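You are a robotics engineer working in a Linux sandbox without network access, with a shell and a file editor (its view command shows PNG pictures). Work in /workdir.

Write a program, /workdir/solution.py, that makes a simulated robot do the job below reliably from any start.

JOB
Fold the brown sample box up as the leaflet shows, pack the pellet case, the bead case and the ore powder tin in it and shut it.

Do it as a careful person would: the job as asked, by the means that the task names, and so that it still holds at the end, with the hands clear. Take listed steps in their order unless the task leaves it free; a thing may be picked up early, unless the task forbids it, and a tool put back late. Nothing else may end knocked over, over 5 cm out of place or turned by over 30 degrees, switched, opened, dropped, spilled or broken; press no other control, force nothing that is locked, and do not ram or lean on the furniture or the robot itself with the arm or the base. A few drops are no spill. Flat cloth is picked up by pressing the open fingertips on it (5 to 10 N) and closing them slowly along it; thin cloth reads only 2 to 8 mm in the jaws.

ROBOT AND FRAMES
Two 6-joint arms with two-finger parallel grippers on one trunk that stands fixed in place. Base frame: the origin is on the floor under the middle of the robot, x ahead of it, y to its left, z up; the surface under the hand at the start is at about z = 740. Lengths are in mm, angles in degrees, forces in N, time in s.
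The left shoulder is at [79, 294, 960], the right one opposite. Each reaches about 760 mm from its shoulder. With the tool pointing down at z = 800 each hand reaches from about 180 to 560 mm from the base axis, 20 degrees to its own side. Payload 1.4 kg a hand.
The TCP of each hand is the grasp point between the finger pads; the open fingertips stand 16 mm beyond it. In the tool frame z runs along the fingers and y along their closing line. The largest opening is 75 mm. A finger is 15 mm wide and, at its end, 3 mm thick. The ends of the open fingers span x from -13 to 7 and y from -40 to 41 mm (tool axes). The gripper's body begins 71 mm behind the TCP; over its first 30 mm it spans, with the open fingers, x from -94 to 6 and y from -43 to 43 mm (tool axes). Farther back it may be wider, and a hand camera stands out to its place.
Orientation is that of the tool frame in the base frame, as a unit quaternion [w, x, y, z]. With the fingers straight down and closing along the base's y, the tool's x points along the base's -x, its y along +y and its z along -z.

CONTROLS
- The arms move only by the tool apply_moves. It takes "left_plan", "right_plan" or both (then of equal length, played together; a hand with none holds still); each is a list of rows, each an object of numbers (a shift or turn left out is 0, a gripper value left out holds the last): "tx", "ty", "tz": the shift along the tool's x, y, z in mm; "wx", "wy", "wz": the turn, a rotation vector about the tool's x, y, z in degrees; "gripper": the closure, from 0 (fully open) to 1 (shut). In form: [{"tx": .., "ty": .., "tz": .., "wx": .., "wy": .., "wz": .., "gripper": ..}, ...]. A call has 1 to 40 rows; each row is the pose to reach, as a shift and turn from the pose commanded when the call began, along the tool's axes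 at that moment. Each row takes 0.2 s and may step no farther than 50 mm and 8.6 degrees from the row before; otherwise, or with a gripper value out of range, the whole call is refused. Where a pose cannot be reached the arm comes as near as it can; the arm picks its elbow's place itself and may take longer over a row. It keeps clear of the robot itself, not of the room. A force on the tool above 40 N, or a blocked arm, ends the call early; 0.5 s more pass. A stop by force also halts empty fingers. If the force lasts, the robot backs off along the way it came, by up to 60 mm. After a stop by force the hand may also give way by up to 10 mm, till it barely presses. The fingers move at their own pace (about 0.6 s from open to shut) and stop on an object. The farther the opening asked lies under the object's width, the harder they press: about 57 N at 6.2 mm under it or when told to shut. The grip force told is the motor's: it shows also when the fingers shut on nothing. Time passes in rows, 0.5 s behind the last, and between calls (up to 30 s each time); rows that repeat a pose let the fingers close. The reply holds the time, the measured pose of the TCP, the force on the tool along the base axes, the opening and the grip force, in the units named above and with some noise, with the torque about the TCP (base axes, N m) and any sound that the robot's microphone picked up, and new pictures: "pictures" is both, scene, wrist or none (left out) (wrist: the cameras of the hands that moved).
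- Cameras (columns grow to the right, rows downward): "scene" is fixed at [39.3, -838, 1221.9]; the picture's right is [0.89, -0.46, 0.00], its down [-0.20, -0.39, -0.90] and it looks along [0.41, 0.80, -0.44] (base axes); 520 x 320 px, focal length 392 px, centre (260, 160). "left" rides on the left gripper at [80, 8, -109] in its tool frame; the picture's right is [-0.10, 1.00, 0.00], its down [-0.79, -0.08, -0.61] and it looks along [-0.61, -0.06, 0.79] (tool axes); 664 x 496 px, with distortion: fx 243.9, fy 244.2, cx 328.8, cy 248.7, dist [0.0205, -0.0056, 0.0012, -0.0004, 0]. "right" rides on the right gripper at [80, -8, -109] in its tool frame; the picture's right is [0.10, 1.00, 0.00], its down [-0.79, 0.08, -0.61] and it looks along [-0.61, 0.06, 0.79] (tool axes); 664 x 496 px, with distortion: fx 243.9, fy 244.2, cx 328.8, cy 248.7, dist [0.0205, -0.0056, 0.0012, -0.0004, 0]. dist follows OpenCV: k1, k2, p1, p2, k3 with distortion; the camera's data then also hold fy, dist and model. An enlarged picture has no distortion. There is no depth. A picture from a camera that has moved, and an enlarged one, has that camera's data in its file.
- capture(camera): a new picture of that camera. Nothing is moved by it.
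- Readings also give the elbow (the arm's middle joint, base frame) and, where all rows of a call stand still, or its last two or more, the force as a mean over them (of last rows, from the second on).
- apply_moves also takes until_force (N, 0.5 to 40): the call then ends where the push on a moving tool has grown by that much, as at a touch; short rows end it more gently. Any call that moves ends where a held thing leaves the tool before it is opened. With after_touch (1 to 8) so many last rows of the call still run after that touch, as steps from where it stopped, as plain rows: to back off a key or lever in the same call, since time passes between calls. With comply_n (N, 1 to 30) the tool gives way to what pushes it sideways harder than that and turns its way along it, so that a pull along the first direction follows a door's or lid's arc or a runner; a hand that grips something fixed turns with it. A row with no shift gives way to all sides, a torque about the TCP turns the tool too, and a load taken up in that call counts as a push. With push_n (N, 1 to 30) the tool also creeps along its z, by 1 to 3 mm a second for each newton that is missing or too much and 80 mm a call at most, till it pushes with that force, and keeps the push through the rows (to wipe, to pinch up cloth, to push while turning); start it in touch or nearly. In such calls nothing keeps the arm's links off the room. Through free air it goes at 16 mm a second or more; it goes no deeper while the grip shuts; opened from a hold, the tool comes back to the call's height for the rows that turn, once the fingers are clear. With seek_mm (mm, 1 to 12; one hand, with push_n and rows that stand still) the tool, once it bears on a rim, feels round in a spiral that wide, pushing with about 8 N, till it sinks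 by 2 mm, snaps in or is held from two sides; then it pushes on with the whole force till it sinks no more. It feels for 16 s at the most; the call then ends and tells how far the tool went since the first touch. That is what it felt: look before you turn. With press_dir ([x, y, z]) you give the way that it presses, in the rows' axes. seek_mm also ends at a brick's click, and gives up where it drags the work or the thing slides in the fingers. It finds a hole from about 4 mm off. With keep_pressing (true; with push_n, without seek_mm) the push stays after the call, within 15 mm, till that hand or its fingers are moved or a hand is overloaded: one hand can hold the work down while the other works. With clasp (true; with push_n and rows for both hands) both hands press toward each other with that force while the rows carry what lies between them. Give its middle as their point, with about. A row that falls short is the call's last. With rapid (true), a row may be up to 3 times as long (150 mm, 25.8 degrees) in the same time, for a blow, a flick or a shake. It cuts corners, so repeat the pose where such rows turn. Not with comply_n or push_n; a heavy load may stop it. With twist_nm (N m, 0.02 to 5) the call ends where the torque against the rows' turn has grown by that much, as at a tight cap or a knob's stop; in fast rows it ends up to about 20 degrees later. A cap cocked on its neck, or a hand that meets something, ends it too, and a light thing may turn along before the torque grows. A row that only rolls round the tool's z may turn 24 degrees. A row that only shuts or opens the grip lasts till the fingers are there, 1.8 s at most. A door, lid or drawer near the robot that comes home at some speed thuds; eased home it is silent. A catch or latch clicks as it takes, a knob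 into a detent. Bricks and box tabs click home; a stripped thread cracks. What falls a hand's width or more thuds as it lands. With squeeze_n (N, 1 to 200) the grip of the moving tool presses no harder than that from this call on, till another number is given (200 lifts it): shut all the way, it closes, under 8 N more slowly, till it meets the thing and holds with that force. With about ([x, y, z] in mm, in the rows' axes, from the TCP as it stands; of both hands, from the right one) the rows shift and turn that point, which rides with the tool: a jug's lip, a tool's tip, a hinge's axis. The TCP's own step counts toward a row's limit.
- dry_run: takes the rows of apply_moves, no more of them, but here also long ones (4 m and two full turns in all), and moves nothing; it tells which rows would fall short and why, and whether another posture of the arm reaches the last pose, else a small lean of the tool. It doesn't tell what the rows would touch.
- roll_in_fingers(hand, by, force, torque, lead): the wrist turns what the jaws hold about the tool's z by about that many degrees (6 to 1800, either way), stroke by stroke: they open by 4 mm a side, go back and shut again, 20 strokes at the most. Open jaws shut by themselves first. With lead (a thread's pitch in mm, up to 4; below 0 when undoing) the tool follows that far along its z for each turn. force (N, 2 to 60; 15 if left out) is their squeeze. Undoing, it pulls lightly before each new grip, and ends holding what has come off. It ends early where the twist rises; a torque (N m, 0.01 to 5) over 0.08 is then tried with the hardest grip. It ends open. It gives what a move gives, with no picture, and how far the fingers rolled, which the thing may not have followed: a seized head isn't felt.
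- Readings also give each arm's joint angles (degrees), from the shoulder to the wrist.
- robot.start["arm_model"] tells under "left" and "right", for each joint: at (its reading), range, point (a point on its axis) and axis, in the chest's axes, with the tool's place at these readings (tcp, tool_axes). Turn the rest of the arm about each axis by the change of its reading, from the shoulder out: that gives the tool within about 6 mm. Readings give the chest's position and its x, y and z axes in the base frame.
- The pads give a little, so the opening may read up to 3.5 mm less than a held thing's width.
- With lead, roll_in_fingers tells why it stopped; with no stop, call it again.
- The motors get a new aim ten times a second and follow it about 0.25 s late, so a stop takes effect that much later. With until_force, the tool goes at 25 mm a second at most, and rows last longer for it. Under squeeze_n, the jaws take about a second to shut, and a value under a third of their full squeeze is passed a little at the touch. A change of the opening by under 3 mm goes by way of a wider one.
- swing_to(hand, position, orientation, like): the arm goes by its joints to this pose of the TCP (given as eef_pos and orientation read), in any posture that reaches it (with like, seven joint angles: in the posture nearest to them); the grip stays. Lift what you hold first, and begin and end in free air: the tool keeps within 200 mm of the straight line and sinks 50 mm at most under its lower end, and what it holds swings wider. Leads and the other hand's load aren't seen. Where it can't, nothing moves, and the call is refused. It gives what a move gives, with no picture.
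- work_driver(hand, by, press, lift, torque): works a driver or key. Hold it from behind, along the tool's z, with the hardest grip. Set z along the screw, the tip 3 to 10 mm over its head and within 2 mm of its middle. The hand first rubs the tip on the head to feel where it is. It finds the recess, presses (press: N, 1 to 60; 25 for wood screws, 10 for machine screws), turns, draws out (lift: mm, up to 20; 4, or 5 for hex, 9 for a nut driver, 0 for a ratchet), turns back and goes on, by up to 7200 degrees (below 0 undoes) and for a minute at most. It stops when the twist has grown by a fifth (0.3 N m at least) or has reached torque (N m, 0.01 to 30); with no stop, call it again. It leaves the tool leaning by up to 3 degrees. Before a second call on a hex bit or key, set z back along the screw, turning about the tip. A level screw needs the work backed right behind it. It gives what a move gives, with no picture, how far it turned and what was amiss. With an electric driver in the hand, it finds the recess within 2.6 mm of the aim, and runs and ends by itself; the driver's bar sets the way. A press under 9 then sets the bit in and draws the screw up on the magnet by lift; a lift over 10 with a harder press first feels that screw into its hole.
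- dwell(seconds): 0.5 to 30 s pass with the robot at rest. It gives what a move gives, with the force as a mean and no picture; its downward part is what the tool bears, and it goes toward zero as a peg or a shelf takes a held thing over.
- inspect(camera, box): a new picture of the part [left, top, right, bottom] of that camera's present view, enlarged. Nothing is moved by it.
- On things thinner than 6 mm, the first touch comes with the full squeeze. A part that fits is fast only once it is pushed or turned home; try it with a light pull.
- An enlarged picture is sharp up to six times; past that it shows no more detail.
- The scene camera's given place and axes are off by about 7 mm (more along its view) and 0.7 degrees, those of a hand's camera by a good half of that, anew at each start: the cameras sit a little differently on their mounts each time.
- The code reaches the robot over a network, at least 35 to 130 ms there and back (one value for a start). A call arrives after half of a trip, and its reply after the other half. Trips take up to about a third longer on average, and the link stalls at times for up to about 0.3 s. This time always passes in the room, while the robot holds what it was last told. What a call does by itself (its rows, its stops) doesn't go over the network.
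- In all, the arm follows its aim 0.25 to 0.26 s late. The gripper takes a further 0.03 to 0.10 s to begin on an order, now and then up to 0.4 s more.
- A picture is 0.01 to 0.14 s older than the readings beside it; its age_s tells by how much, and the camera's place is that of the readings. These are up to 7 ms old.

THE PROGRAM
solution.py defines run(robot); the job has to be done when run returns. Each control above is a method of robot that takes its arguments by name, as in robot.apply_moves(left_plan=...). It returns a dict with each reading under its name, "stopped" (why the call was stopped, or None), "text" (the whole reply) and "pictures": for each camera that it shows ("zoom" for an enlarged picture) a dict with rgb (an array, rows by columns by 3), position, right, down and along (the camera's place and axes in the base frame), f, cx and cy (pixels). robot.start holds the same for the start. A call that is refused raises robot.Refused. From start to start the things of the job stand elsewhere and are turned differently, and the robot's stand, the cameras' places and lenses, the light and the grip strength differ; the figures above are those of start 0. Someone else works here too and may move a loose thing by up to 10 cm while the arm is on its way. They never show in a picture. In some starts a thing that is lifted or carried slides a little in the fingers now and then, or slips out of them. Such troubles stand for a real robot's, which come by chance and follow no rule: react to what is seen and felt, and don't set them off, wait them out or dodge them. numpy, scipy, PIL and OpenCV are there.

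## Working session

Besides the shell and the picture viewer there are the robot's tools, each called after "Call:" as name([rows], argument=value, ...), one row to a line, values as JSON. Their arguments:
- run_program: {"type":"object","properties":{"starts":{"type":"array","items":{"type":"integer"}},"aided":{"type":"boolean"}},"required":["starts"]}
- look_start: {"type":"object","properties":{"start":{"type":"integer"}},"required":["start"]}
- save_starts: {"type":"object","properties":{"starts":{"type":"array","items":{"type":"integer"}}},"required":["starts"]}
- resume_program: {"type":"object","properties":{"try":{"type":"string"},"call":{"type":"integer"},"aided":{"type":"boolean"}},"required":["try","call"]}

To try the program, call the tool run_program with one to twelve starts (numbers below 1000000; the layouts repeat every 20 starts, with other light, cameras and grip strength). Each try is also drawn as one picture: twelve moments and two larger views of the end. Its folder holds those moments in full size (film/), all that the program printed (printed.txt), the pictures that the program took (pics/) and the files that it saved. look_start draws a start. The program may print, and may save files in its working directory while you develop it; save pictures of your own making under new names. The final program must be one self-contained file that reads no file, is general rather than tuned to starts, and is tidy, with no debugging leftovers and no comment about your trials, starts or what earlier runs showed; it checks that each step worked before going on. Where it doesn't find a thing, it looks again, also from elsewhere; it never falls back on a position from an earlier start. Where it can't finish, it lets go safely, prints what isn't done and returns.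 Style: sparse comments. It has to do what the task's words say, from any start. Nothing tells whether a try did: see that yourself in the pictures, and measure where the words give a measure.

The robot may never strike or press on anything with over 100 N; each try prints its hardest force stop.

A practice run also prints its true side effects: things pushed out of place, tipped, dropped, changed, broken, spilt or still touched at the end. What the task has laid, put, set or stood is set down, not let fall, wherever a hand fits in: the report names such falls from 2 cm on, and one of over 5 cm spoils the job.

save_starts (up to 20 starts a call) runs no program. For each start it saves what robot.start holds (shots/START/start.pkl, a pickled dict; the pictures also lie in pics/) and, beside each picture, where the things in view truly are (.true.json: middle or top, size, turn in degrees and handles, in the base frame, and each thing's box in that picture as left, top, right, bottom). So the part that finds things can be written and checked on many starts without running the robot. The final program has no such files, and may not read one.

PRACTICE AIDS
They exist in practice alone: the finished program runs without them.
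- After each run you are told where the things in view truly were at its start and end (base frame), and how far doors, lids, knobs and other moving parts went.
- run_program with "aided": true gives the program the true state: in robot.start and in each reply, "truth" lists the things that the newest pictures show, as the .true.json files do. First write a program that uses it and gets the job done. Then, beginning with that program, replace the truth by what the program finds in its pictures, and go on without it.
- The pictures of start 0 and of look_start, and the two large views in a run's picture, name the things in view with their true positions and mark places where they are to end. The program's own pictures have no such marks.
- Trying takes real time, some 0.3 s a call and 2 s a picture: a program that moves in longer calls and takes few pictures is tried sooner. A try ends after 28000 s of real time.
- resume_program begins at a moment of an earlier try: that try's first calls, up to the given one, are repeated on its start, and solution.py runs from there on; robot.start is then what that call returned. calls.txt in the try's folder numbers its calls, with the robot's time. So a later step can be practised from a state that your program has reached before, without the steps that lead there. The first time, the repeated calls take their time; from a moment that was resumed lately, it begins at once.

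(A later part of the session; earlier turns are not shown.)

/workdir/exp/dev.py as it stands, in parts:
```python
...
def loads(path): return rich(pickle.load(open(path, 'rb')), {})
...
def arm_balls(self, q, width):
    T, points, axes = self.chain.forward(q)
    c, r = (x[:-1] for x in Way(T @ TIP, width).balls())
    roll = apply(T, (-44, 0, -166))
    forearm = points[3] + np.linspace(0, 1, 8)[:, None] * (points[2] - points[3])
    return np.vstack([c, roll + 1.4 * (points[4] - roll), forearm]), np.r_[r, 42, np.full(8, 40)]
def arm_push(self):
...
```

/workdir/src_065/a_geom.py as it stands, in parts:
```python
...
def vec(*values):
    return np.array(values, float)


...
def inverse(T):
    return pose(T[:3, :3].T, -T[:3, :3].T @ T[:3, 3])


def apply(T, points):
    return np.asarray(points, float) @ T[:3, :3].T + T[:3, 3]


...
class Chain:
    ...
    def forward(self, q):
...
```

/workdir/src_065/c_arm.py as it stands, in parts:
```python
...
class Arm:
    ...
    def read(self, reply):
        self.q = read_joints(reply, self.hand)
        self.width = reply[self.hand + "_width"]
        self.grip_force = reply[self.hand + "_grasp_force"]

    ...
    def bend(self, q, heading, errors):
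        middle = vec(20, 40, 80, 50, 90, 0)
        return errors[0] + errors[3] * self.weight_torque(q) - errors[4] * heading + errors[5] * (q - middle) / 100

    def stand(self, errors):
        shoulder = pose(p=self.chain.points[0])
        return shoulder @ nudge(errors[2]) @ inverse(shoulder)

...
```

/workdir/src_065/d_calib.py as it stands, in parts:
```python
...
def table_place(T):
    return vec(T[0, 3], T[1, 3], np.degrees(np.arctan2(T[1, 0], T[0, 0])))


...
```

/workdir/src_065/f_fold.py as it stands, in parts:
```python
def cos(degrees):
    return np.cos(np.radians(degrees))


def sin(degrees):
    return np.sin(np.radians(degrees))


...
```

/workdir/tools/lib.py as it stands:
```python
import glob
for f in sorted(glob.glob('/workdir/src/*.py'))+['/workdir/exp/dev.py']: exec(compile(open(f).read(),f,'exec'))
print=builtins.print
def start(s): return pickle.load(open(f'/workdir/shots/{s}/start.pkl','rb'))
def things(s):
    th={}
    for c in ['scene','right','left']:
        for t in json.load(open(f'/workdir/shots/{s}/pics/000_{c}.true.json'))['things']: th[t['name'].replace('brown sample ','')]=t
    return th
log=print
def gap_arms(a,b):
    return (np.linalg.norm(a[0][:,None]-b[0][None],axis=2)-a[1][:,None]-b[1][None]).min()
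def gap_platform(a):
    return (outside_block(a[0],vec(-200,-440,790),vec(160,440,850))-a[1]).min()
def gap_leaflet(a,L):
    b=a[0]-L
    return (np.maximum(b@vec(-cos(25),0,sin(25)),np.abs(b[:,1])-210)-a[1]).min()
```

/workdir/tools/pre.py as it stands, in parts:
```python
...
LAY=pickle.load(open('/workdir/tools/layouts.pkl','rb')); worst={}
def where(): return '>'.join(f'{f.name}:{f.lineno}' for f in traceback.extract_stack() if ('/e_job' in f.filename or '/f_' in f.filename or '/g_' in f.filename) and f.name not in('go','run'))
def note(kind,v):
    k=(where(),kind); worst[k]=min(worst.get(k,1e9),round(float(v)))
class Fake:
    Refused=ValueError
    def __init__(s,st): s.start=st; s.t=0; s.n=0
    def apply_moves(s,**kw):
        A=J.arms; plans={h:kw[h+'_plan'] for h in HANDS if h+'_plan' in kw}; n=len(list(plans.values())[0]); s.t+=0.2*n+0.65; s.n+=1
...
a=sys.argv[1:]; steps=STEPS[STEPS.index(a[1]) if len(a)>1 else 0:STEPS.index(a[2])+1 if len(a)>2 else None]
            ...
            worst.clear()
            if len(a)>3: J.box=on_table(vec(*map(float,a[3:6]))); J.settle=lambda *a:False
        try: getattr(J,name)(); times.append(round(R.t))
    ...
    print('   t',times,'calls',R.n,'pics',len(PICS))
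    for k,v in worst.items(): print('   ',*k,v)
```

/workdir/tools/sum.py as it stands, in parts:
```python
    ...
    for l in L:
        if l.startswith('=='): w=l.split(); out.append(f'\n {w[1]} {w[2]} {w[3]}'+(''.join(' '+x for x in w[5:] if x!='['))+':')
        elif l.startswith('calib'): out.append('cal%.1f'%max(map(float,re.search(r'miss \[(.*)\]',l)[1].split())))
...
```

```bash
cd /workdir && sed -i "s/        if l.startswith('=='): w=l.split()/        if 'PEEK' in l or 'click, click' in l or 'left the tool' in l: continue\n        if l.startswith('=='): w=l.split()/" tools/sum.py && sed -n '/== shut_lid #410/,/#449/p' runs/065_start26/out.txt | sed 's/push_lid_over://; s/top=.. inner=[0-9]*//; s/[FN][BF]E=[0-9]* *//g; s/PEEK//' | cut -c1-150; grep lid_is runs/065_start{5,10,15,16,19}/out.txt | cut -c10-150; grep -A6 "#322 " runs/065_start26/all.txt | cut -c1-200
```

```text
== shut_lid #410 t823 07:56:30 
   #414 1392  box 394,-96,3 t0 front=90  flap=73 FS=91 NS=91 NW=94 
   #416 1395  box 394,-96,3 t0 front=90  lid=-1 flap=73 FS=91 FW=95 NS=91 NW=94 
   #418 1396  box 394,-96,3 t0 front=90  lid=-1 flap=73 FS=91 FW=95 NS=91 NW=94 
   #420 1397  box 394,-96,3 t0 front=90  lid=15 flap=73 FS=91 FW=95 NS=91 NW=94 
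   #422 1398  box 394,-94,2 t0 front=90  back=90 lid=14 flap=73 FS=91 FW=95 NS=91 NW=94 
   #424 1400  box 394,-94,2 t0 front=90  back=90 lid=52 flap=73 FS=91 FW=95 NS=90 NW=94 
   #426 1401  box 394,-94,2 t0 front=90  back=90 lid=52 flap=73 FS=91 FW=95 NS=90 NW=94 
   #428 1403  box 394,-94,2 t0 front=90  back=90 lid=67 flap=73 FS=91 FW=95 NS=90 NW=94 
   #430 1406  box 394,-96,2 t0 front=90  back=85 lid=73 flap=108 FS=91 FW=95 NS=90 NW=94 
   #432 1407  box 394,-99,2 t0 front=90  back=87 lid=82 flap=105 FS=91 FW=95 NS=90 NW=94 
   #434 1408  box 394,-99,2 t0 front=90  back=87 lid=82 flap=92 FS=91 FW=95 NS=90 NW=94 
   #436 1409  box 394,-99,2 t0 front=90  back=88 lid=94 flap=85 FS=91 FW=95 NS=90 NW=94 
   #438 1412  box 394,-99,2 t0 front=90  back=88 lid=94 flap=85 FS=91 FW=95 NW=94 
#441 t870 lid_is_shut:1416 l [383.8 -97.5   2.4] e [-10.2   1.5   0.4]  s0.90 d1.1 back=90(88) lid=73(94) flap=71(85)
PRINT While shutting the lid: the lid is not shut.
== shut_lid #442 t872 07:57:55 
#445 t875 lid_is_shut:1416 l [384.  -97.9   2.1] e [-10.    1.1   0.1]  s0.90 d1.1 back=90(88) lid=72(94) flap=71(85)
   #449 1392  box 394,-107,1 t0 front=90  back=89 lid=93 flap=86 FS=91 FW=95 NS=90 NW=94 
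start5/out.txt:#615 t1214 lid_is_shut:1416 l [408.1 -98.7  -0.8] e [9.1 5.3 1.2]  s0.99 d1.1 back=88(88) lid=90(94) flap=71(85)
start10/out.txt:#405 t797 lid_is_shut:1416 l [408.8 -98.1  -0.8] e [-6.2 -2.1  0.2]  s0.98 d1.1 back=90(88) lid=89(94) flap=73(86)
start15/out.txt:#566 t1132 lid_is_shut:1416 l [414.5 -89.8  -1.2] e [-17.5  -5.8  -0.2]  s0.96 d1.2 back=89(88) lid=90(94) flap=72(85)
start16/out.txt:#444 t848 lid_is_shut:1416 l [ 389.7 -102.1   -0.7] e [0.7 0.9 0.3]  s0.99 d1.1 back=90(88) lid=89(94) flap=73(86)
start19/out.txt:#412 t805 lid_is_shut:1416 l [ 401.5 -109.5   -1.7] e [9.5 0.5 1.3]  s0.98 d1.1 back=90(88) lid=89(94) flap=73(86)
#322 t635 prise:1146 r [ -87.8 -239.8   19.8] e [ 7.3  1.2 -2.3] r2 F [ 0. -0. -6.] w 34.3 g 8 ft [3. 1. 3.]
   #323 prise:1149 >> stopped in row 9 (right hand): the arm was blocked (forearm on something outside); the commanded pose is now the measure ['the right forearm leant on something, up to 18 N']
#323 t638 prise:1149 r [ -60.6 -241.3   28.9] e [0. 0. 0.] r0 F [0. 0. 0.] w 1.9 g 56 ft [2. 0. 0.]
PRINT While raising the wings and flap: an arm was held up.
   #324 loosen:1064 >>  ['the right forearm leant on something, up to 7 N']
#324 t639 loosen:1064 l [-33.9 282.9 168.9] e [ 1.7 -0.9 -0.3] r0 F [-0.  0. -0.] w 75.0 g 0 ft [ 2. -1. -0.]
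#324 t639 loosen:1064 r [ -61.3 -242.    29.7] e [-0.7 -0.7  0.7] r0 F [0. 0. 0.] w 26.9 g 0 ft [-1.  0.  1.]
```

```bash
cd /workdir && grep -H "leant\|forearm\|wrist" runs/06[2-5]*/out.txt | sed 's/runs.//; s/.out.txt: *//; s/the commanded pose.*measure[d one]*//; s/stopped in//' | cut -c1-190 | head -30; grep -A3 "def gap_leaflet" tools/lib.py; python3 - <<'E'
import pickle
L=pickle.load(open('/workdir/tools/layouts.pkl','rb'))
import json,glob
for s in range(20):
    for f in glob.glob(f'/workdir/shots/{s}/**/*.true.json',recursive=True):
        t=json.load(open(f)); t=t['things'] if isinstance(t,dict) else t
        x=[x for x in t if 'leaflet' in x['name']]
        if x: print(s,x[0]['centre'][:2],x[0]['yaw'],L[s]['front'],end=' | '); break
E
```

```text
062_start1#222 prise:1089 >>  ['the right forearm leant on something, up to 8 N']
062_start1#223 prise:1090 >>  ['the right forearm leant on something, up to 5 N']
062_start6#163 prise:1078 >>  ['the right forearm leant on something, up to 5 N']
062_start6#229 prise:1089 >>  ['the right forearm leant on something, up to 17 N']
062_start6#230 prise:1090 >>  ['the right forearm leant on something, up to 18 N']
063_start13#402 prise:1097 >>  ['the right forearm leant on something, up to 11 N']
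063_start13#403 prise:1098 >>  ['the right forearm leant on something, up to 11 N']
063_start13#435 carry:1432 >>  ['the left forearm leant on something, up to 6 N']
064_start16#207 hold_side:1166 >>  ['the right forearm leant on something, up to 5 N']
064_start19#446 shut_lid:1369 >>  ['the right upper arm leant on something, up to 5 N']
064_start26#364 prise:1125 >>  row 9 (right hand): the arm was blocked (forearm on something outside); ['the right forearm leant on something, up to 21 N']
065_start26#323 prise:1149 >>  row 9 (right hand): the arm was blocked (forearm on something outside); ['the right forearm leant on something, up to 18 N']
065_start26#324 loosen:1064 >>  ['the right forearm leant on something, up to 7 N']
def gap_leaflet(a,L):
    b=a[0]-L
    return (np.maximum(b@vec(-cos(25),0,sin(25)),np.abs(b[:,1])-210)-a[1]).min()
1 [577.0, -130.0] -90.0 170.0 | 6 [577.0, -130.0] -90.0 175.0 | 7 [625.0, -278.0] -89.0 220.0 | 9 [613.0, -235.0] -87.0 220.0 | 13 [576.0, -230.0] -90.0 170.0 | 16 [576.0, -230.0] -90.0 195.0 | 
```

```bash
cd /workdir && cat > /tmp/t.py <<'E'
exec(open('/workdir/tools/vlib.py').read())
for run,n,h in (('062_start1',222,'right'),('062_start6',163,'right'),('062_start6',229,'right'),('063_start13',402,'right'),('063_start13',435,'left'),('064_start16',207,'right'),('064_start26',364,'right'),('065_start26',323,'right')):
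    fs=sorted(glob.glob(f'runs/{run}/state_*.pkl'),key=lambda f:abs(int(f.split('_')[-1][:-4])-n)); J=loads(fs[0]); a=J.arms[h]
    try: l=[l.split() for l in open(f'runs/{run}/joints.txt') if l.startswith(f'{n} ') and h in l][0]
    except Exception as e: print(run,'none'); continue
    q=vec(*map(float,l[3:9])); T,P,A=a.chain.forward(q+a.bend(q,np.zeros(6),a.errors)); S=a.stand(a.errors); P=apply(S,P); T=S@T
    nrm=vec(-cos(25),0,sin(25))
    print(run,n,q,'leaf',J.leaflet[:2],'box',table_place(J.box)); print('   P3',P[3],'P4',P[4],'P5',P[5],'d',(P[2:]-J.leaflet)@nrm,'n.axes',A[3:]@nrm,'ball',gap_leaflet((apply(S,arm_balls(a,q+a.bend(q,np.zeros(6),a.errors),0)[0]),arm_balls(a,q,0)[1]),J.leaflet).round())
print(apply(inverse(T),P))
E
python3 /tmp/t.py
```

```text
062_start1 none
062_start6 none
062_start6 none
063_start13 402 [  0.8  60.1  80.4  83.3  88.7 -85.6] leaf [ 502.5 -230. ] box [390.7 -95.4  -2. ]
   P3 [ 509.2 -295.9  939.6] P4 [ 485.9 -296.1  859. ] P5 [ 432.9 -294.9  861.3] d [324.9  78.2  65.3 114.3] n.axes [0.  0.9 0.3] ball 8.0
063_start13 435 [ 28.9  83.1  15.5  84.4 106.6 102.7] leaf [ 502.5 -230. ] box [388.9 -98.   -2.1]
   P3 [ 523.5   35.8 1014.6] P4 [554.8  19.4 938.7] P5 [523.9  48.7 907.1] d [286.6  97.1  36.5  51.2] n.axes [-0.4 -0.8  0.5] ball -10.0
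064_start16 207 [  3.6  44.3  95.   41.3  42.2 -86.6] leaf [ 512.5 -225. ] box [ 359.5 -140.2   -0.5]
   P3 [ 465.9 -269.  1003.3] P4 [ 505.6 -266.2  929.4] P5 [ 464.5 -243.6  904.8] d [401.  153.5  86.3 113.2] n.axes [ 0.1  0.9 -0.2] ball 30.0
064_start26 364 [  0.8  59.2  82.1  84.5  90.6 -91.2] leaf [ 497.5 -125. ] box [378.4 -95.7   0.9]
   P3 [ 503.8 -291.6  940.4] P4 [ 476.8 -292.   860.9] P5 [ 424.1 -293.1  865.6] d [324.8  79.   69.9 119.6] n.axes [0.  0.9 0.4] ball 13.0
065_start26 323 [  1.1  58.2  81.6  84.6  90.5 -91.4] leaf [ 497.5 -125. ] box [380.1 -94.5   1.2]
   P3 [ 505.4 -289.1  949.4] P4 [ 480.6 -289.7  869.2] P5 [ 427.7 -291.   872.5] d [328.4  81.3  70.  119.2] n.axes [0.  0.9 0.4] ball 13.0
[[ -46.5  290.9   98.3]
 [ -46.4  307.    55.7]
 [ -45.4  249.4 -201.9]
 [ -43.9    0.  -240.3]
 [ -43.9  -39.5 -166.3]
 [ -44.1    0.  -131. ]]
```

```bash
cd /workdir && sed -i 's/np.r_\[r, 42, np.full(8, 40)\]/np.r_[r, 42, np.full(8, 40)]/' exp/dev.py && python3 - <<'E'
s=open('tools/lib.py').read()
s=s.replace("np.abs(b[:,1])-210)-a[1]).min()","np.abs(b[:,1])-210)-a[1]-18*(a[1]==42)).min()")
open('tools/lib.py','w').write(s)
E
for x in 350 365 380; do echo x $x; python3 tools/pre.py 6 raise_sides shut_lid $x -110 0 | grep -v "\->.*lean\|^layout\|  t \["| cut -c1-90; done
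```

```text
x 350
x 365
x 380Traceback (most recent call last):
  File "/workdir/tools/pre.py", line 80, in <module>
    try: getattr(J,name)(); times.append(round(R.t))
         ~~~~~~~~~~~~~~~^^
  File "/workdir/src/f_fold.py", line 115, in raise_sides
    self.stand_up(name)
    ~~~~~~~~~~~~~^^^^^^
  File "/workdir/src/f_fold.py", line 100, in stand_up
    if self.angles[name] < least and (self.settle(*self.place(name), slack=6 * bool(stroke)) or not stroke):
                                      ~~~~~~~~~~~^^^^^^^^^^^^^^^^^^^^^^^^^^^^^^^^^^^^^^^^^^^
TypeError: <lambda>() got an unexpected keyword argument 'slack'
Traceback (most recent call last):
  File "/workdir/tools/pre.py", line 80, in <module>
    try: getattr(J,name)(); times.append(round(R.t))
         ~~~~~~~~~~~~~~~^^
  File "/workdir/src/f_fold.py", line 115, in raise_sides
    self.stand_up(name)
    ~~~~~~~~~~~~~^^^^^^
  File "/workdir/src/f_fold.py", line 100, in stand_up
    if self.angles[name] < least and (self.settle(*self.place(name), slack=6 * bool(stroke)) or not stroke):
                                      ~~~~~~~~~~~^^^^^^^^^^^^^^^^^^^^^^^^^^^^^^^^^^^^^^^^^^^
TypeError: <lambda>() got an unexpected keyword argument 'slack'
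Traceback (most recent call last):
  File "/workdir/tools/pre.py", line 80, in <module>
    try: getattr(J,name)(); times.append(round(R.t))
         ~~~~~~~~~~~~~~~^^
  File "/workdir/src/f_fold.py", line 115, in raise_sides
    self.stand_up(name)
    ~~~~~~~~~~~~~^^^^^^
  File "/workdir/src/f_fold.py", line 100, in stand_up
    if self.angles[name] < least and (self.settle(*self.place(name), slack=6 * bool(stroke)) or not stroke):
                                      ~~~~~~~~~~~^^^^^^^^^^^^^^^^^^^^^^^^^^^^^^^^^^^^^^^^^^^
TypeError: <lambda>() got an unexpected keyword argument 'slack'
```

```bash
cd /workdir && sed -i 's/J.settle=lambda \*a:False/J.settle=lambda *r,**k:setattr(J,"box",on_table(vec(float(a[3]),r[2]+float(a[4]),float(a[5]))))/' tools/pre.py && python3 - <<'E'
s=open('/workdir/tools/pre.py').read()
s=s.replace("""def where(): return '>'.join(f'{f.name}:{f.lineno}' for f in traceback.extract_stack() if ('/e_job' in f.filename or '/f_' in f.filename or '/g_' in f.filename) and f.name not in('go','run'))""",
"""def where():
    f=sys._getframe(); out=[]; tag=''
    while f:
        if any(x in f.f_code.co_filename for x in ('/e_job','/f_','/g_')) and f.f_code.co_name not in('go','run'):
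            out.insert(0,f.f_code.co_name+('' if out else f':{f.f_lineno}')); tag=tag or ' '.join(str(f.f_locals[k]) for k in ('name','side','end') if k in f.f_locals and isinstance(f.f_locals[k],str))[:9]
        f=f.f_back
    return tag+' '+'>'.join(out[-2:])""")
s=s.replace("""    for k,v in worst.items(): print('   ',*k,v)""","""    G={}
    for (w,kind),v in worst.items():
        k=(w.rsplit(':',1)[0],kind)
        if kind!='miss' or v<-5: G[k]=min(G.get(k,(1e9,)),(v,w.rsplit(':',1)[1]))
    print('  ','; '.join(f'{k[0].strip()}:{v[1]} {k[1]} {v[0]}' for k,v in G.items()))""")
open('/workdir/tools/pre.py','w').write(s)
E
for x in 345 360 375 390; do echo x $x; python3 tools/pre.py 6 raise_sides shut_lid $x 0 0 | grep -v "\->.*lean\|^layout\|  t \["; done; for x in 405 420 435; do echo x $x; python3 tools/pre.py 8 raise_sides shut_lid $x 0 0 | grep -v "\->.*lean\|^layout\|  t \["; done
```

```text
x 345
   far side prise>straddle:49 leaflet 8; far side stand_up>prise:70 leaflet 8; near side prise>straddle:49 cmd-platform 11; near side prise>straddle:48 platform 12; near side stand_up>prise:70 cmd-platform -1; near side stand_up>prise:70 platform 12; near side stand_up>measure_panel:94 platform 22; far fold_ears>hold_side:123 leaflet 8; far fold_front>hold_side:123 leaflet 8; fold_front>roll_over:216 cmd-platform 19; near wing stand_up>prise:70 cmd-platform 3; raise_back:280 cmd-platform 8; raise_back:280 platform 6; bead case bring>travel:115 leaflet -9; bead case bring>carry:105 leaflet -9
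x 360
   far side prise>straddle:49 leaflet -6; far side stand_up>prise:70 leaflet -6; near side stand_up>prise:70 cmd-platform 13; far back  fold_ears>fold_ear:150 leaflet 7; far fold_ears>hold_side:123 leaflet -6; far front fold_ears>fold_ear:150 leaflet 7; far fold_ears>release_side:137 leaflet -4; far release_side>rise:49 leaflet -4; far fold_front>hold_side:123 leaflet -6; fold_front>raise_front:180 leaflet 7; far wing prise>straddle:49 leaflet -3; far wing stand_up>prise:70 leaflet -3; near wing stand_up>prise:70 cmd-platform 18; raise_back:280 platform 21; bead case bring>travel:115 leaflet -9; bead case bring>carry:105 leaflet -9
x 375
   far side prise>straddle:49 leaflet -20; far side stand_up>prise:70 leaflet -20; far fold_ears>hold_side:123 leaflet -20; far back  fold_ears>fold_ear:150 leaflet -6; far fold_ears>release_side:137 leaflet -17; far release_side>rise:49 leaflet -17; far front fold_ears>fold_ear:150 leaflet -7; travel>rise:49 leaflet 4; fold_front>travel:113 leaflet 4; far fold_front>hold_side:123 leaflet -20; fold_front>raise_front:180 leaflet -7; far fold_front>release_side:137 leaflet 6; far wing prise>straddle:49 leaflet -17; far wing stand_up>prise:70 leaflet -17; near wing stand_up>prise:79 leaflet 2; bead case bring>travel:115 leaflet -9; bead case bring>carry:105 leaflet -9
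x 390
   far side stand_up>measure_panel:94 leaflet 0; far side prise>straddle:49 leaflet -34; far side stand_up>prise:70 leaflet -34; near side stand_up>measure_panel:94 leaflet 3; near side stand_up>prise:79 miss -7; far fold_ears>hold_side:123 leaflet -33; far back  fold_ears>fold_ear:150 leaflet -20; far fold_ears>release_side:137 leaflet -31; far release_side>rise:49 leaflet -31; far front fold_ears>fold_ear:150 leaflet -20; travel>rise:49 leaflet -10; fold_front>travel:112 leaflet -10; far fold_front>hold_side:123 leaflet -33; fold_front>raise_front:180 leaflet -20; raise_front>rise:49 leaflet 0; fold_front:247 leaflet 0; fold_front>roll_over:215 leaflet 3; roll_over>rise:49 leaflet 3; far fold_front>release_side:137 leaflet -7; far wing stand_up>measure_panel:94 leaflet 5; far wing prise>straddle:49 leaflet -30; far wing stand_up>prise:70 leaflet -30; near wing stand_up>prise:79 leaflet -8; bead case bring>travel:115 leaflet -9; bead case bring>carry:105 leaflet -9
x 405
   near side stand_up>prise:79 miss -10
x 420
   near side stand_up>prise:79 miss -12; near wing stand_up>prise:79 miss -7
x 435
  TROUBLE raise_sides the right hand cannot reach [ 544. -135.  751.] ['raise_sides:115', 'stand_up:103', 'prise:71', 'go:42']
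  TROUBLE fold_ears the right hand cannot reach [ 543. -135.  800.] ['fold_ears:161', 'rise:49']
   far side stand_up>prise:71 miss -19; back fold_ears>rise:49 miss -19; fold_front>travel:113 arms -42; far fold_front>hold_side:122 arms -42; far fold_front>hold_side:122 swing-box -18; near wing stand_up>prise:79 miss -9; shut_lid>push_lid_over:326 miss -6
```

```bash
cd /workdir && for s in 15 5 34 10; do echo "-- $s"; grep -B1 -A6 "curl:1158\|curl:1159" runs/065_start$s/all.txt | grep "curl:\|straddle\|[FN]W=" | sed 's/ ft .*//; s/ t[0-9]* / /; s/measure_panel:[0-9]* r//' | awk '!/curl:1160/' | cut -c1-110; done; grep -n "over + \[flat\]" solution.py
```

```text
-- 15
#415 straddle:1119 r [  68.1 -236.3    4.3] e [3.7 4.7 0.2] r2 F [-0. -1. -0.] w 74.0 g 0
#416 curl:1159 r [  46.6 -236.2   11.8] e [10.7  4.8  8.9] r2 F [  1.  -1. -24.] w 19.2 g 15
#420  [389.9 -88.7  -4. ] e [-17.1  -4.7  -0. ]  s0.97 d1.6 FW=85(86)
#423  [390.2 -87.9  -3.8] e [-16.8  -3.9   0.2]  s0.99 d1.5 FW=84(86)
#424 straddle:1118 r [  71.3 -235.7   17.8] e [7.7 5.3 3.6] r3 F [-0. -2. -1.] w 74.2 g 0
#425 straddle:1119 r [  67.  -235.5    3.9] e [ 3.4  5.5 -0.3] r2 F [-0. -1. -1.] w 74.2 g 0
#426 curl:1159 r [  40.8 -235.2    3.7] e [5.7 5.8 0.8] r2 F [ -0.  -1. -21.] w 18.6 g 10
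#430  [388.2 -87.4  -4.6] e [-17.8  -4.4  -0.6]  s0.96 d1.7 FW=96(97)
#472 straddle:1119 r [ -65.6 -238.7    4. ] e [ 1.5  2.3 -0.2] r1 F [-0. -1. -2.] w 74.0 g 0
#473 curl:1159 r [ -42.6 -237.1    4.1] e [-4.   3.9  1.2] r2 F [  1.  -1. -20.] w 18.1 g 7
#477  [413.5 -94.6   0.2] e [-17.5  -5.6   0.2]  s0.95 d1.8 NW=95(94)
-- 5
#436 straddle:1119 r [  69.5 -236.6    4.8] e [5.  4.4 0.6] r2 F [-0. -1. -2.] w 73.9 g 0
#437 curl:1159 r [  47.7 -235.9   14. ] e [11.7  5.1 11.1] r3 F [  0.  -1. -24.] w 18.3 g 10
#441  [402.5 -95.   -2.5] e [8.5 8.  0.5]  s0.97 d1.6 FW=83(83)
#444  [403.9 -94.7  -2.2] e [9.9 8.3 0.8]  s0.97 d1.4 FW=83(83)
#445 straddle:1118 r [  67.4 -237.4   16.9] e [3.8 3.6 2.7] r2 F [-0. -1. -2.] w 73.9 g 0
#446 straddle:1119 r [  67.8 -237.3    4.7] e [4.2 3.7 0.6] r2 F [-0. -1. -2.] w 73.9 g 0
#447 curl:1159 r [  38.9 -236.3    4.7] e [3.8 4.7 1.8] r1 F [ -0.  -1. -21.] w 20.0 g 16
#451  [402.5 -93.   -3.2] e [8.5 8.  0.8]  s0.97 d1.7 FW=97(97)
#493 straddle:1119 r [ -67.  -239.5    3.5] e [ 0.3  1.5 -0.7] r1 F [-0. -1. -2.] w 74.2 g 0
#494 curl:1159 r [ -44.9 -239.2    5.3] e [-6.1  1.8  2.4] r2 F [  1.  -1. -21.] w 17.7 g 2
#498  [431.9 -92.8   1.7] e [9.9 9.2 0.7]  s0.96 d1.7 NW=95(94)
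-- 34
#277 straddle:1119 r [  62.4 -241.2    3.3] e [-3.6 -0.2 -0.9] r0 F [ 0. -0. -2.] w 73.9 g 0
#278 curl:1159 r [  35.8 -241.     3.2] e [-1.8 -0.   0.3] r0 F [ -0.   0. -19.] w 19.2 g 15
#282  [ 369.8 -106.    -3.5] e [-9.2 -2.  -0.5]  s0.96 d1.6 FW=94(94)
#316 straddle:1119 r [ -68.8 -240.3    3.3] e [-3.9  0.7 -0.9] r1 F [ 0. -1. -5.] w 73.9 g 0
#317 curl:1159 r [ -52.1 -239.5   10.5] e [-15.6   1.5   7.6] r3 F [  2.  -2. -25.] w 19.0 g 14
#321  [399.9 -99.4  -0.6] e [-9.1 -1.4  0.4]  s0.97 d1.6 NW=86(86)
#324  [397.9 -99.5  -0.8] e [-11.1  -1.5   0.2]  s0.98 d1.5 NW=92(86)
-- 10
#265 straddle:1119 r [  62.1 -241.8    2.8] e [-3.  -0.8 -1.4] r0 F [ 0. -0. -2.] w 74.2 g 0
#266 curl:1159 r [  39.9 -240.5    5.7] e [3.3 0.5 2.8] r1 F [ -0.  -0. -22.] w 16.4 g 0
#270  [371.6 -96.9  -3.3] e [-7.4 -1.9 -0.3]  s0.97 d1.7 FW=95(96)
#311 straddle:1119 r [ -70.6 -240.6    5.2] e [-4.2  0.4  1. ] r1 F [ 0. -1. -5.] w 73.8 g 0
#312 curl:1159 r [ -47.  -239.1    6.4] e [-9.1  1.9  3.5] r2 F [  1.  -1. -21.] w 19.9 g 18
#316  [405.9 -95.7   0.2] e [-7.1 -1.7  0.2]  s0.96 d1.7 NW=93(93)
1159:        self.go("right", over + [flat], squeeze_n=50, hold=1)
```

```bash
cd /workdir && sed -n '/^#21[5-9] /,/^#25[0-9] /p' runs/065_start15/all.txt | head -32 | sed 's/ t[0-9]* / /' | cut -c1-125; echo; grep -A8 "^#135 " runs/065_start23/all.txt | cut -c1-170
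```

```text
#215 fold_front:1320 l [ 376.1 -100.9    1.7] e [-19.9  -5.9  -0.3]  s0.99 d1.3 front=48(46) top=15(20) FFE=78(86)
#216 roll_over:1285 l [-77.7 172.9 115.9] e [-0.5 -0.   0.8] r0 F [-1.  2.  2.] w 74.2 g 0 ft [ 1. -2. -0.]
#217 roll_over:1286 l [-77.2  56.8  57.8] e [-1.4 12.3 -4. ] r2 F [-1. -2. -2.] w 74.5 g 1 ft [-0.  3.  3.]
#218 roll_over:1288 l [-36.4  83.7  25.6] e [-8.4 10.1 -0.6] r3 F [ 1.  2. -5.] w 36.2 g 3 ft [-3.  0.  3.]
   #219 roll_over:1291 >> stopped in row 5 (left hand): the held thing left the tool; the commanded pose is now the measured 
#220 roll_over:1291 l [-33.5  81.8  13.8] e [-12.4   1.9  -5.3] r3 F [ 1.  0. -4.] w 30.5 g 5 ft [-3.  3.  3.]
#221 roll_over:1292 l [-29.4  77.2  15. ] e [-9.9 -4.  -1. ] r5 F [ 2.  1. -3.] w 9.7 g 44 ft [-2.  1.  3.]
#222 roll_over:1293 l [-31.4  77.2  13. ] e [-11.9  -4.   -3. ] r4 F [  2.   1. -16.] w 11.3 g 11 ft [-2.  2. 15.]
#223 roll_over:1294 l [-23.7  82.2  14.9] e [-4.2  1.  -1.2] r1 F [ 1.  0. -1.] w 30.0 g 0 ft [-1.  1.  1.]
#224 roll_over:1291 l [-34.   90.4   6.4] e [-12.9  10.5 -12.7] r3 F [-0.  1. -3.] w 30.2 g 0 ft [ 0. -0.  4.]
#225 roll_over:1292 l [-34.6  79.6   7.8] e [-15.2  -1.6  -8.3] r5 F [2. 2. 1.] w 9.7 g 52 ft [-4.  2.  0.]
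#226 roll_over:1293 l [-36.7  78.9   6.3] e [-17.2  -2.3  -9.7] r5 F [  2.   2. -13.] w 10.8 g 12 ft [-3.  0. 13.]
#227 roll_over:1294 l [-24.3  86.4   8.3] e [-4.8  5.2 -7.8] r1 F [0. 0. 2.] w 30.0 g 0 ft [-0.  0. -2.]
   #228 roll_over:1291 >>  ['heard: click, click']
#228 roll_over:1291 l [-35.4  91.3   5.4] e [-14.2  11.4 -13.7] r4 F [-0.  1. -4.] w 30.0 g 1 ft [2. 0. 5.]
#229 roll_over:1292 l [-35.9  79.7   6.2] e [-16.4  -1.5  -9.9] r5 F [2. 2. 2.] w 9.7 g 52 ft [-3.  3.  1.]
#230 roll_over:1293 l [-37.3  79.2   5.1] e [-17.8  -2.  -10.9] r5 F [  2.   2. -13.] w 10.5 g 11 ft [-1. -1. 12.]
#231 roll_over:1294 l [-22.5  84.3   9.2] e [-3.1  3.1 -6.8] r1 F [0. 0. 2.] w 29.7 g 0 ft [ 0. -0. -0.]
#232 roll_over:1298 l [-21.7  85.1   9.2] e [-2.2  3.9 -6.9] r1 F [0. 0. 3.] w 43.7 g 0 ft [ 0. -1. -1.]
#233 rise:933 l [-19.9  82.4  99.2] e [-0.5  1.2 -0.8] r1 F [-0.  0.  3.] w 43.7 g 0 ft [-0.  1. -2.]
#234 release_side:1207 r [134.8  -6.7  83.2] e [32.  18.7 54.4] r11 F [  1.   1. -11.] w 52.1 g 0 ft [-3.  0.  0.]
#235 rise:933 r [125.5 -16.  126.6] e [22.7  9.4 46.6] r11 F [  1.   3. -13.] w 52.1 g 0 ft [ 1.  0. -2.]
#236 fold_front:1323 l [-12.1  62.  149.1] e [-2.1  2.  -0.9] r0 F [-0.  0.  1.] w 0.0 g 15 ft [-2.  2. -1.]
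#238 fold_front:1329 l [401.9 -79.9   2.6] e [-18.1  -4.9  -0.4]  s0.99 d1.0
== raise_lid_rim #238 07:48:20 
#239 raise_lid_rim:1332 l [-51.3 271.2 171.1] e [-1.9 -1.3  1.1] r0 F [-0.  0. -0.] w 74.5 g 0 ft [ 2. -2.  1.]
#240 slide:1034 l [-5.3 24.8 89.8] e [ 4.7 -0.2  1.9] r1 F [-0. -1. -1.] w 18.1 g 0 ft [-2.  3.  0.]
#240 slide:1034 r [  15.2 -202.9  102.6] e [25.2 12.1 14.7] r11 F [-5. -5.  7.] w 0.0 g 38 ft [ 3.  0. -1.]
#241 slide:1036 l [-22.7  13.6   4.6] e [1.2 3.5 1.7] r1 F [ -2.  -3. -10.] w 0.3 g 0 ft [-0.  4.  9.]
#241 slide:1036 r [ -14.1 -206.4    4.1] e [21.  23.3  1.2] r9 F [-4. -7. -6.] w 0.0 g 40 ft [4. 1. 2.]
#242 slide:1036 l [-26.3   9.6   3.7] e [-1.2  3.1  0.8] r1 F [ -2.  -3. -10.] w 0.3 g 0 ft [-0.  4.  9.]
#242 slide:1036 r [ -21.7 -214.2    3.8] e [29.  29.9  0.9] r10 F [-4. -8. -7.] w 0.0 g 39 ft [6. 4. 4.]

#135 t258 rise:933 l [-101.5   61.8   78.9] e [ 0.9  1.  -1.1] r0 F [-0.  1.  1.] w 52.0 g 0 ft [ 0. -2. -3.]
#137 t259 fold_ears:1238 r [ 429.2 -142.    -1.1] e [ 13.2 -18.   -2.1]  s0.98 d1.2 NS=70(70)
#138 t263 hold_side:1192 l [86.5 61.1 58.6] e [-14.2   6.1 -16.4] r1 F [0. 0. 2.] w 52.0 g 0 ft [ 5. -3. -0.]
   #139 hold_side:1193 >> stopped in row 4 (left hand): the arm was blocked; the commanded pose is now the measured one []
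#139 t265 hold_side:1193 l [84.4 60.4  3.9] e [0. 0. 0.] r0 F [0. 0. 0.] w 52.0 g 0 ft [ 2. -1. -3.]
PRINT While folding the ears in: an arm was held up.
   #140 loosen:1064 >> stopped in row 4 (left hand): the arm was blocked; the commanded pose is now the measured one []
#140 t267 loosen:1064 l [84.5 62.3 -3.9] e [0. 0. 0.] r0 F [0. 0. 0.] w 74.9 g 0 ft [ 3. -2. -1.]
#140 t267 loosen:1064 r [-40.6 -91.4  82.3] e [0. 0. 0.] r0 F [0. 0. 0.] w 25.0 g 0 ft [-0. -0.  0.]
```

```bash
cd /workdir && grep "^13[5-9] " runs/065_start23/joints.txt | cut -d' ' -f1-21; grep -h "hold_side.* left" runs/065_start{5,15,10}/joints.txt | awk 'NR%4==1' | cut -d' ' -f1-9 | head -9;  grep -B1 -A3 "^#138" runs/065_start23/all.txt | cut -c1-330 | sed -n 3p; sed -n '138,139p' runs/065_start23/calls.txt | cut -c1-300
```

```text
135 rise:933 left 45.4 27.8 115.8 5.3 64.4 -40.1 45.62 26.93 115.38 5.7 64.67 -39.85 45.51 27.65 115.83 5.33 64.47 -40.04
138 hold_side:1192 left 28.6 78.4 23.0 63.1 49.8 -51.4 28.31 77.63 22.78 62.41 49.29 -51.98 28.55 76.91 23.23 62.04 49.6 -51.63
139 hold_side:1193 left 28.8 87.7 16.2 62.4 49.6 -51.6 28.8 87.7 16.2 62.4 49.6 -51.6 28.8 87.7 16.2 62.4 49.6 -51.6
125 hold_side:1192 left 47.8 24.9 119.8 -3.8 62.9 -36.0
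140 hold_side:1192 left 30.5 78.7 17.9 59.0 48.5 -48.6
509 hold_side:1192 left 45.9 25.7 117.3 1.7 58.7 -33.1
131 hold_side:1192 left 53.7 21.9 125.0 -11.8 69.1 -31.8
146 hold_side:1192 left 31.8 57.6 59.1 33.9 49.8 -47.2
478 hold_side:1192 left 42.3 26.7 115.5 0.5 57.0 -39.2
112 hold_side:1192 left 54.9 20.8 127.4 -11.0 70.2 -31.8
127 hold_side:1192 left 33.5 56.0 62.6 34.7 51.6 -47.4
317 hold_side:1192 left 45.3 26.0 117.0 0.5 60.2 -36.4
   #139 hold_side:1193 >> stopped in row 4 (left hand): the arm was blocked; the commanded pose is now the measured one []
138 263.4 s apply_moves
139 265.3 s apply_moves
```

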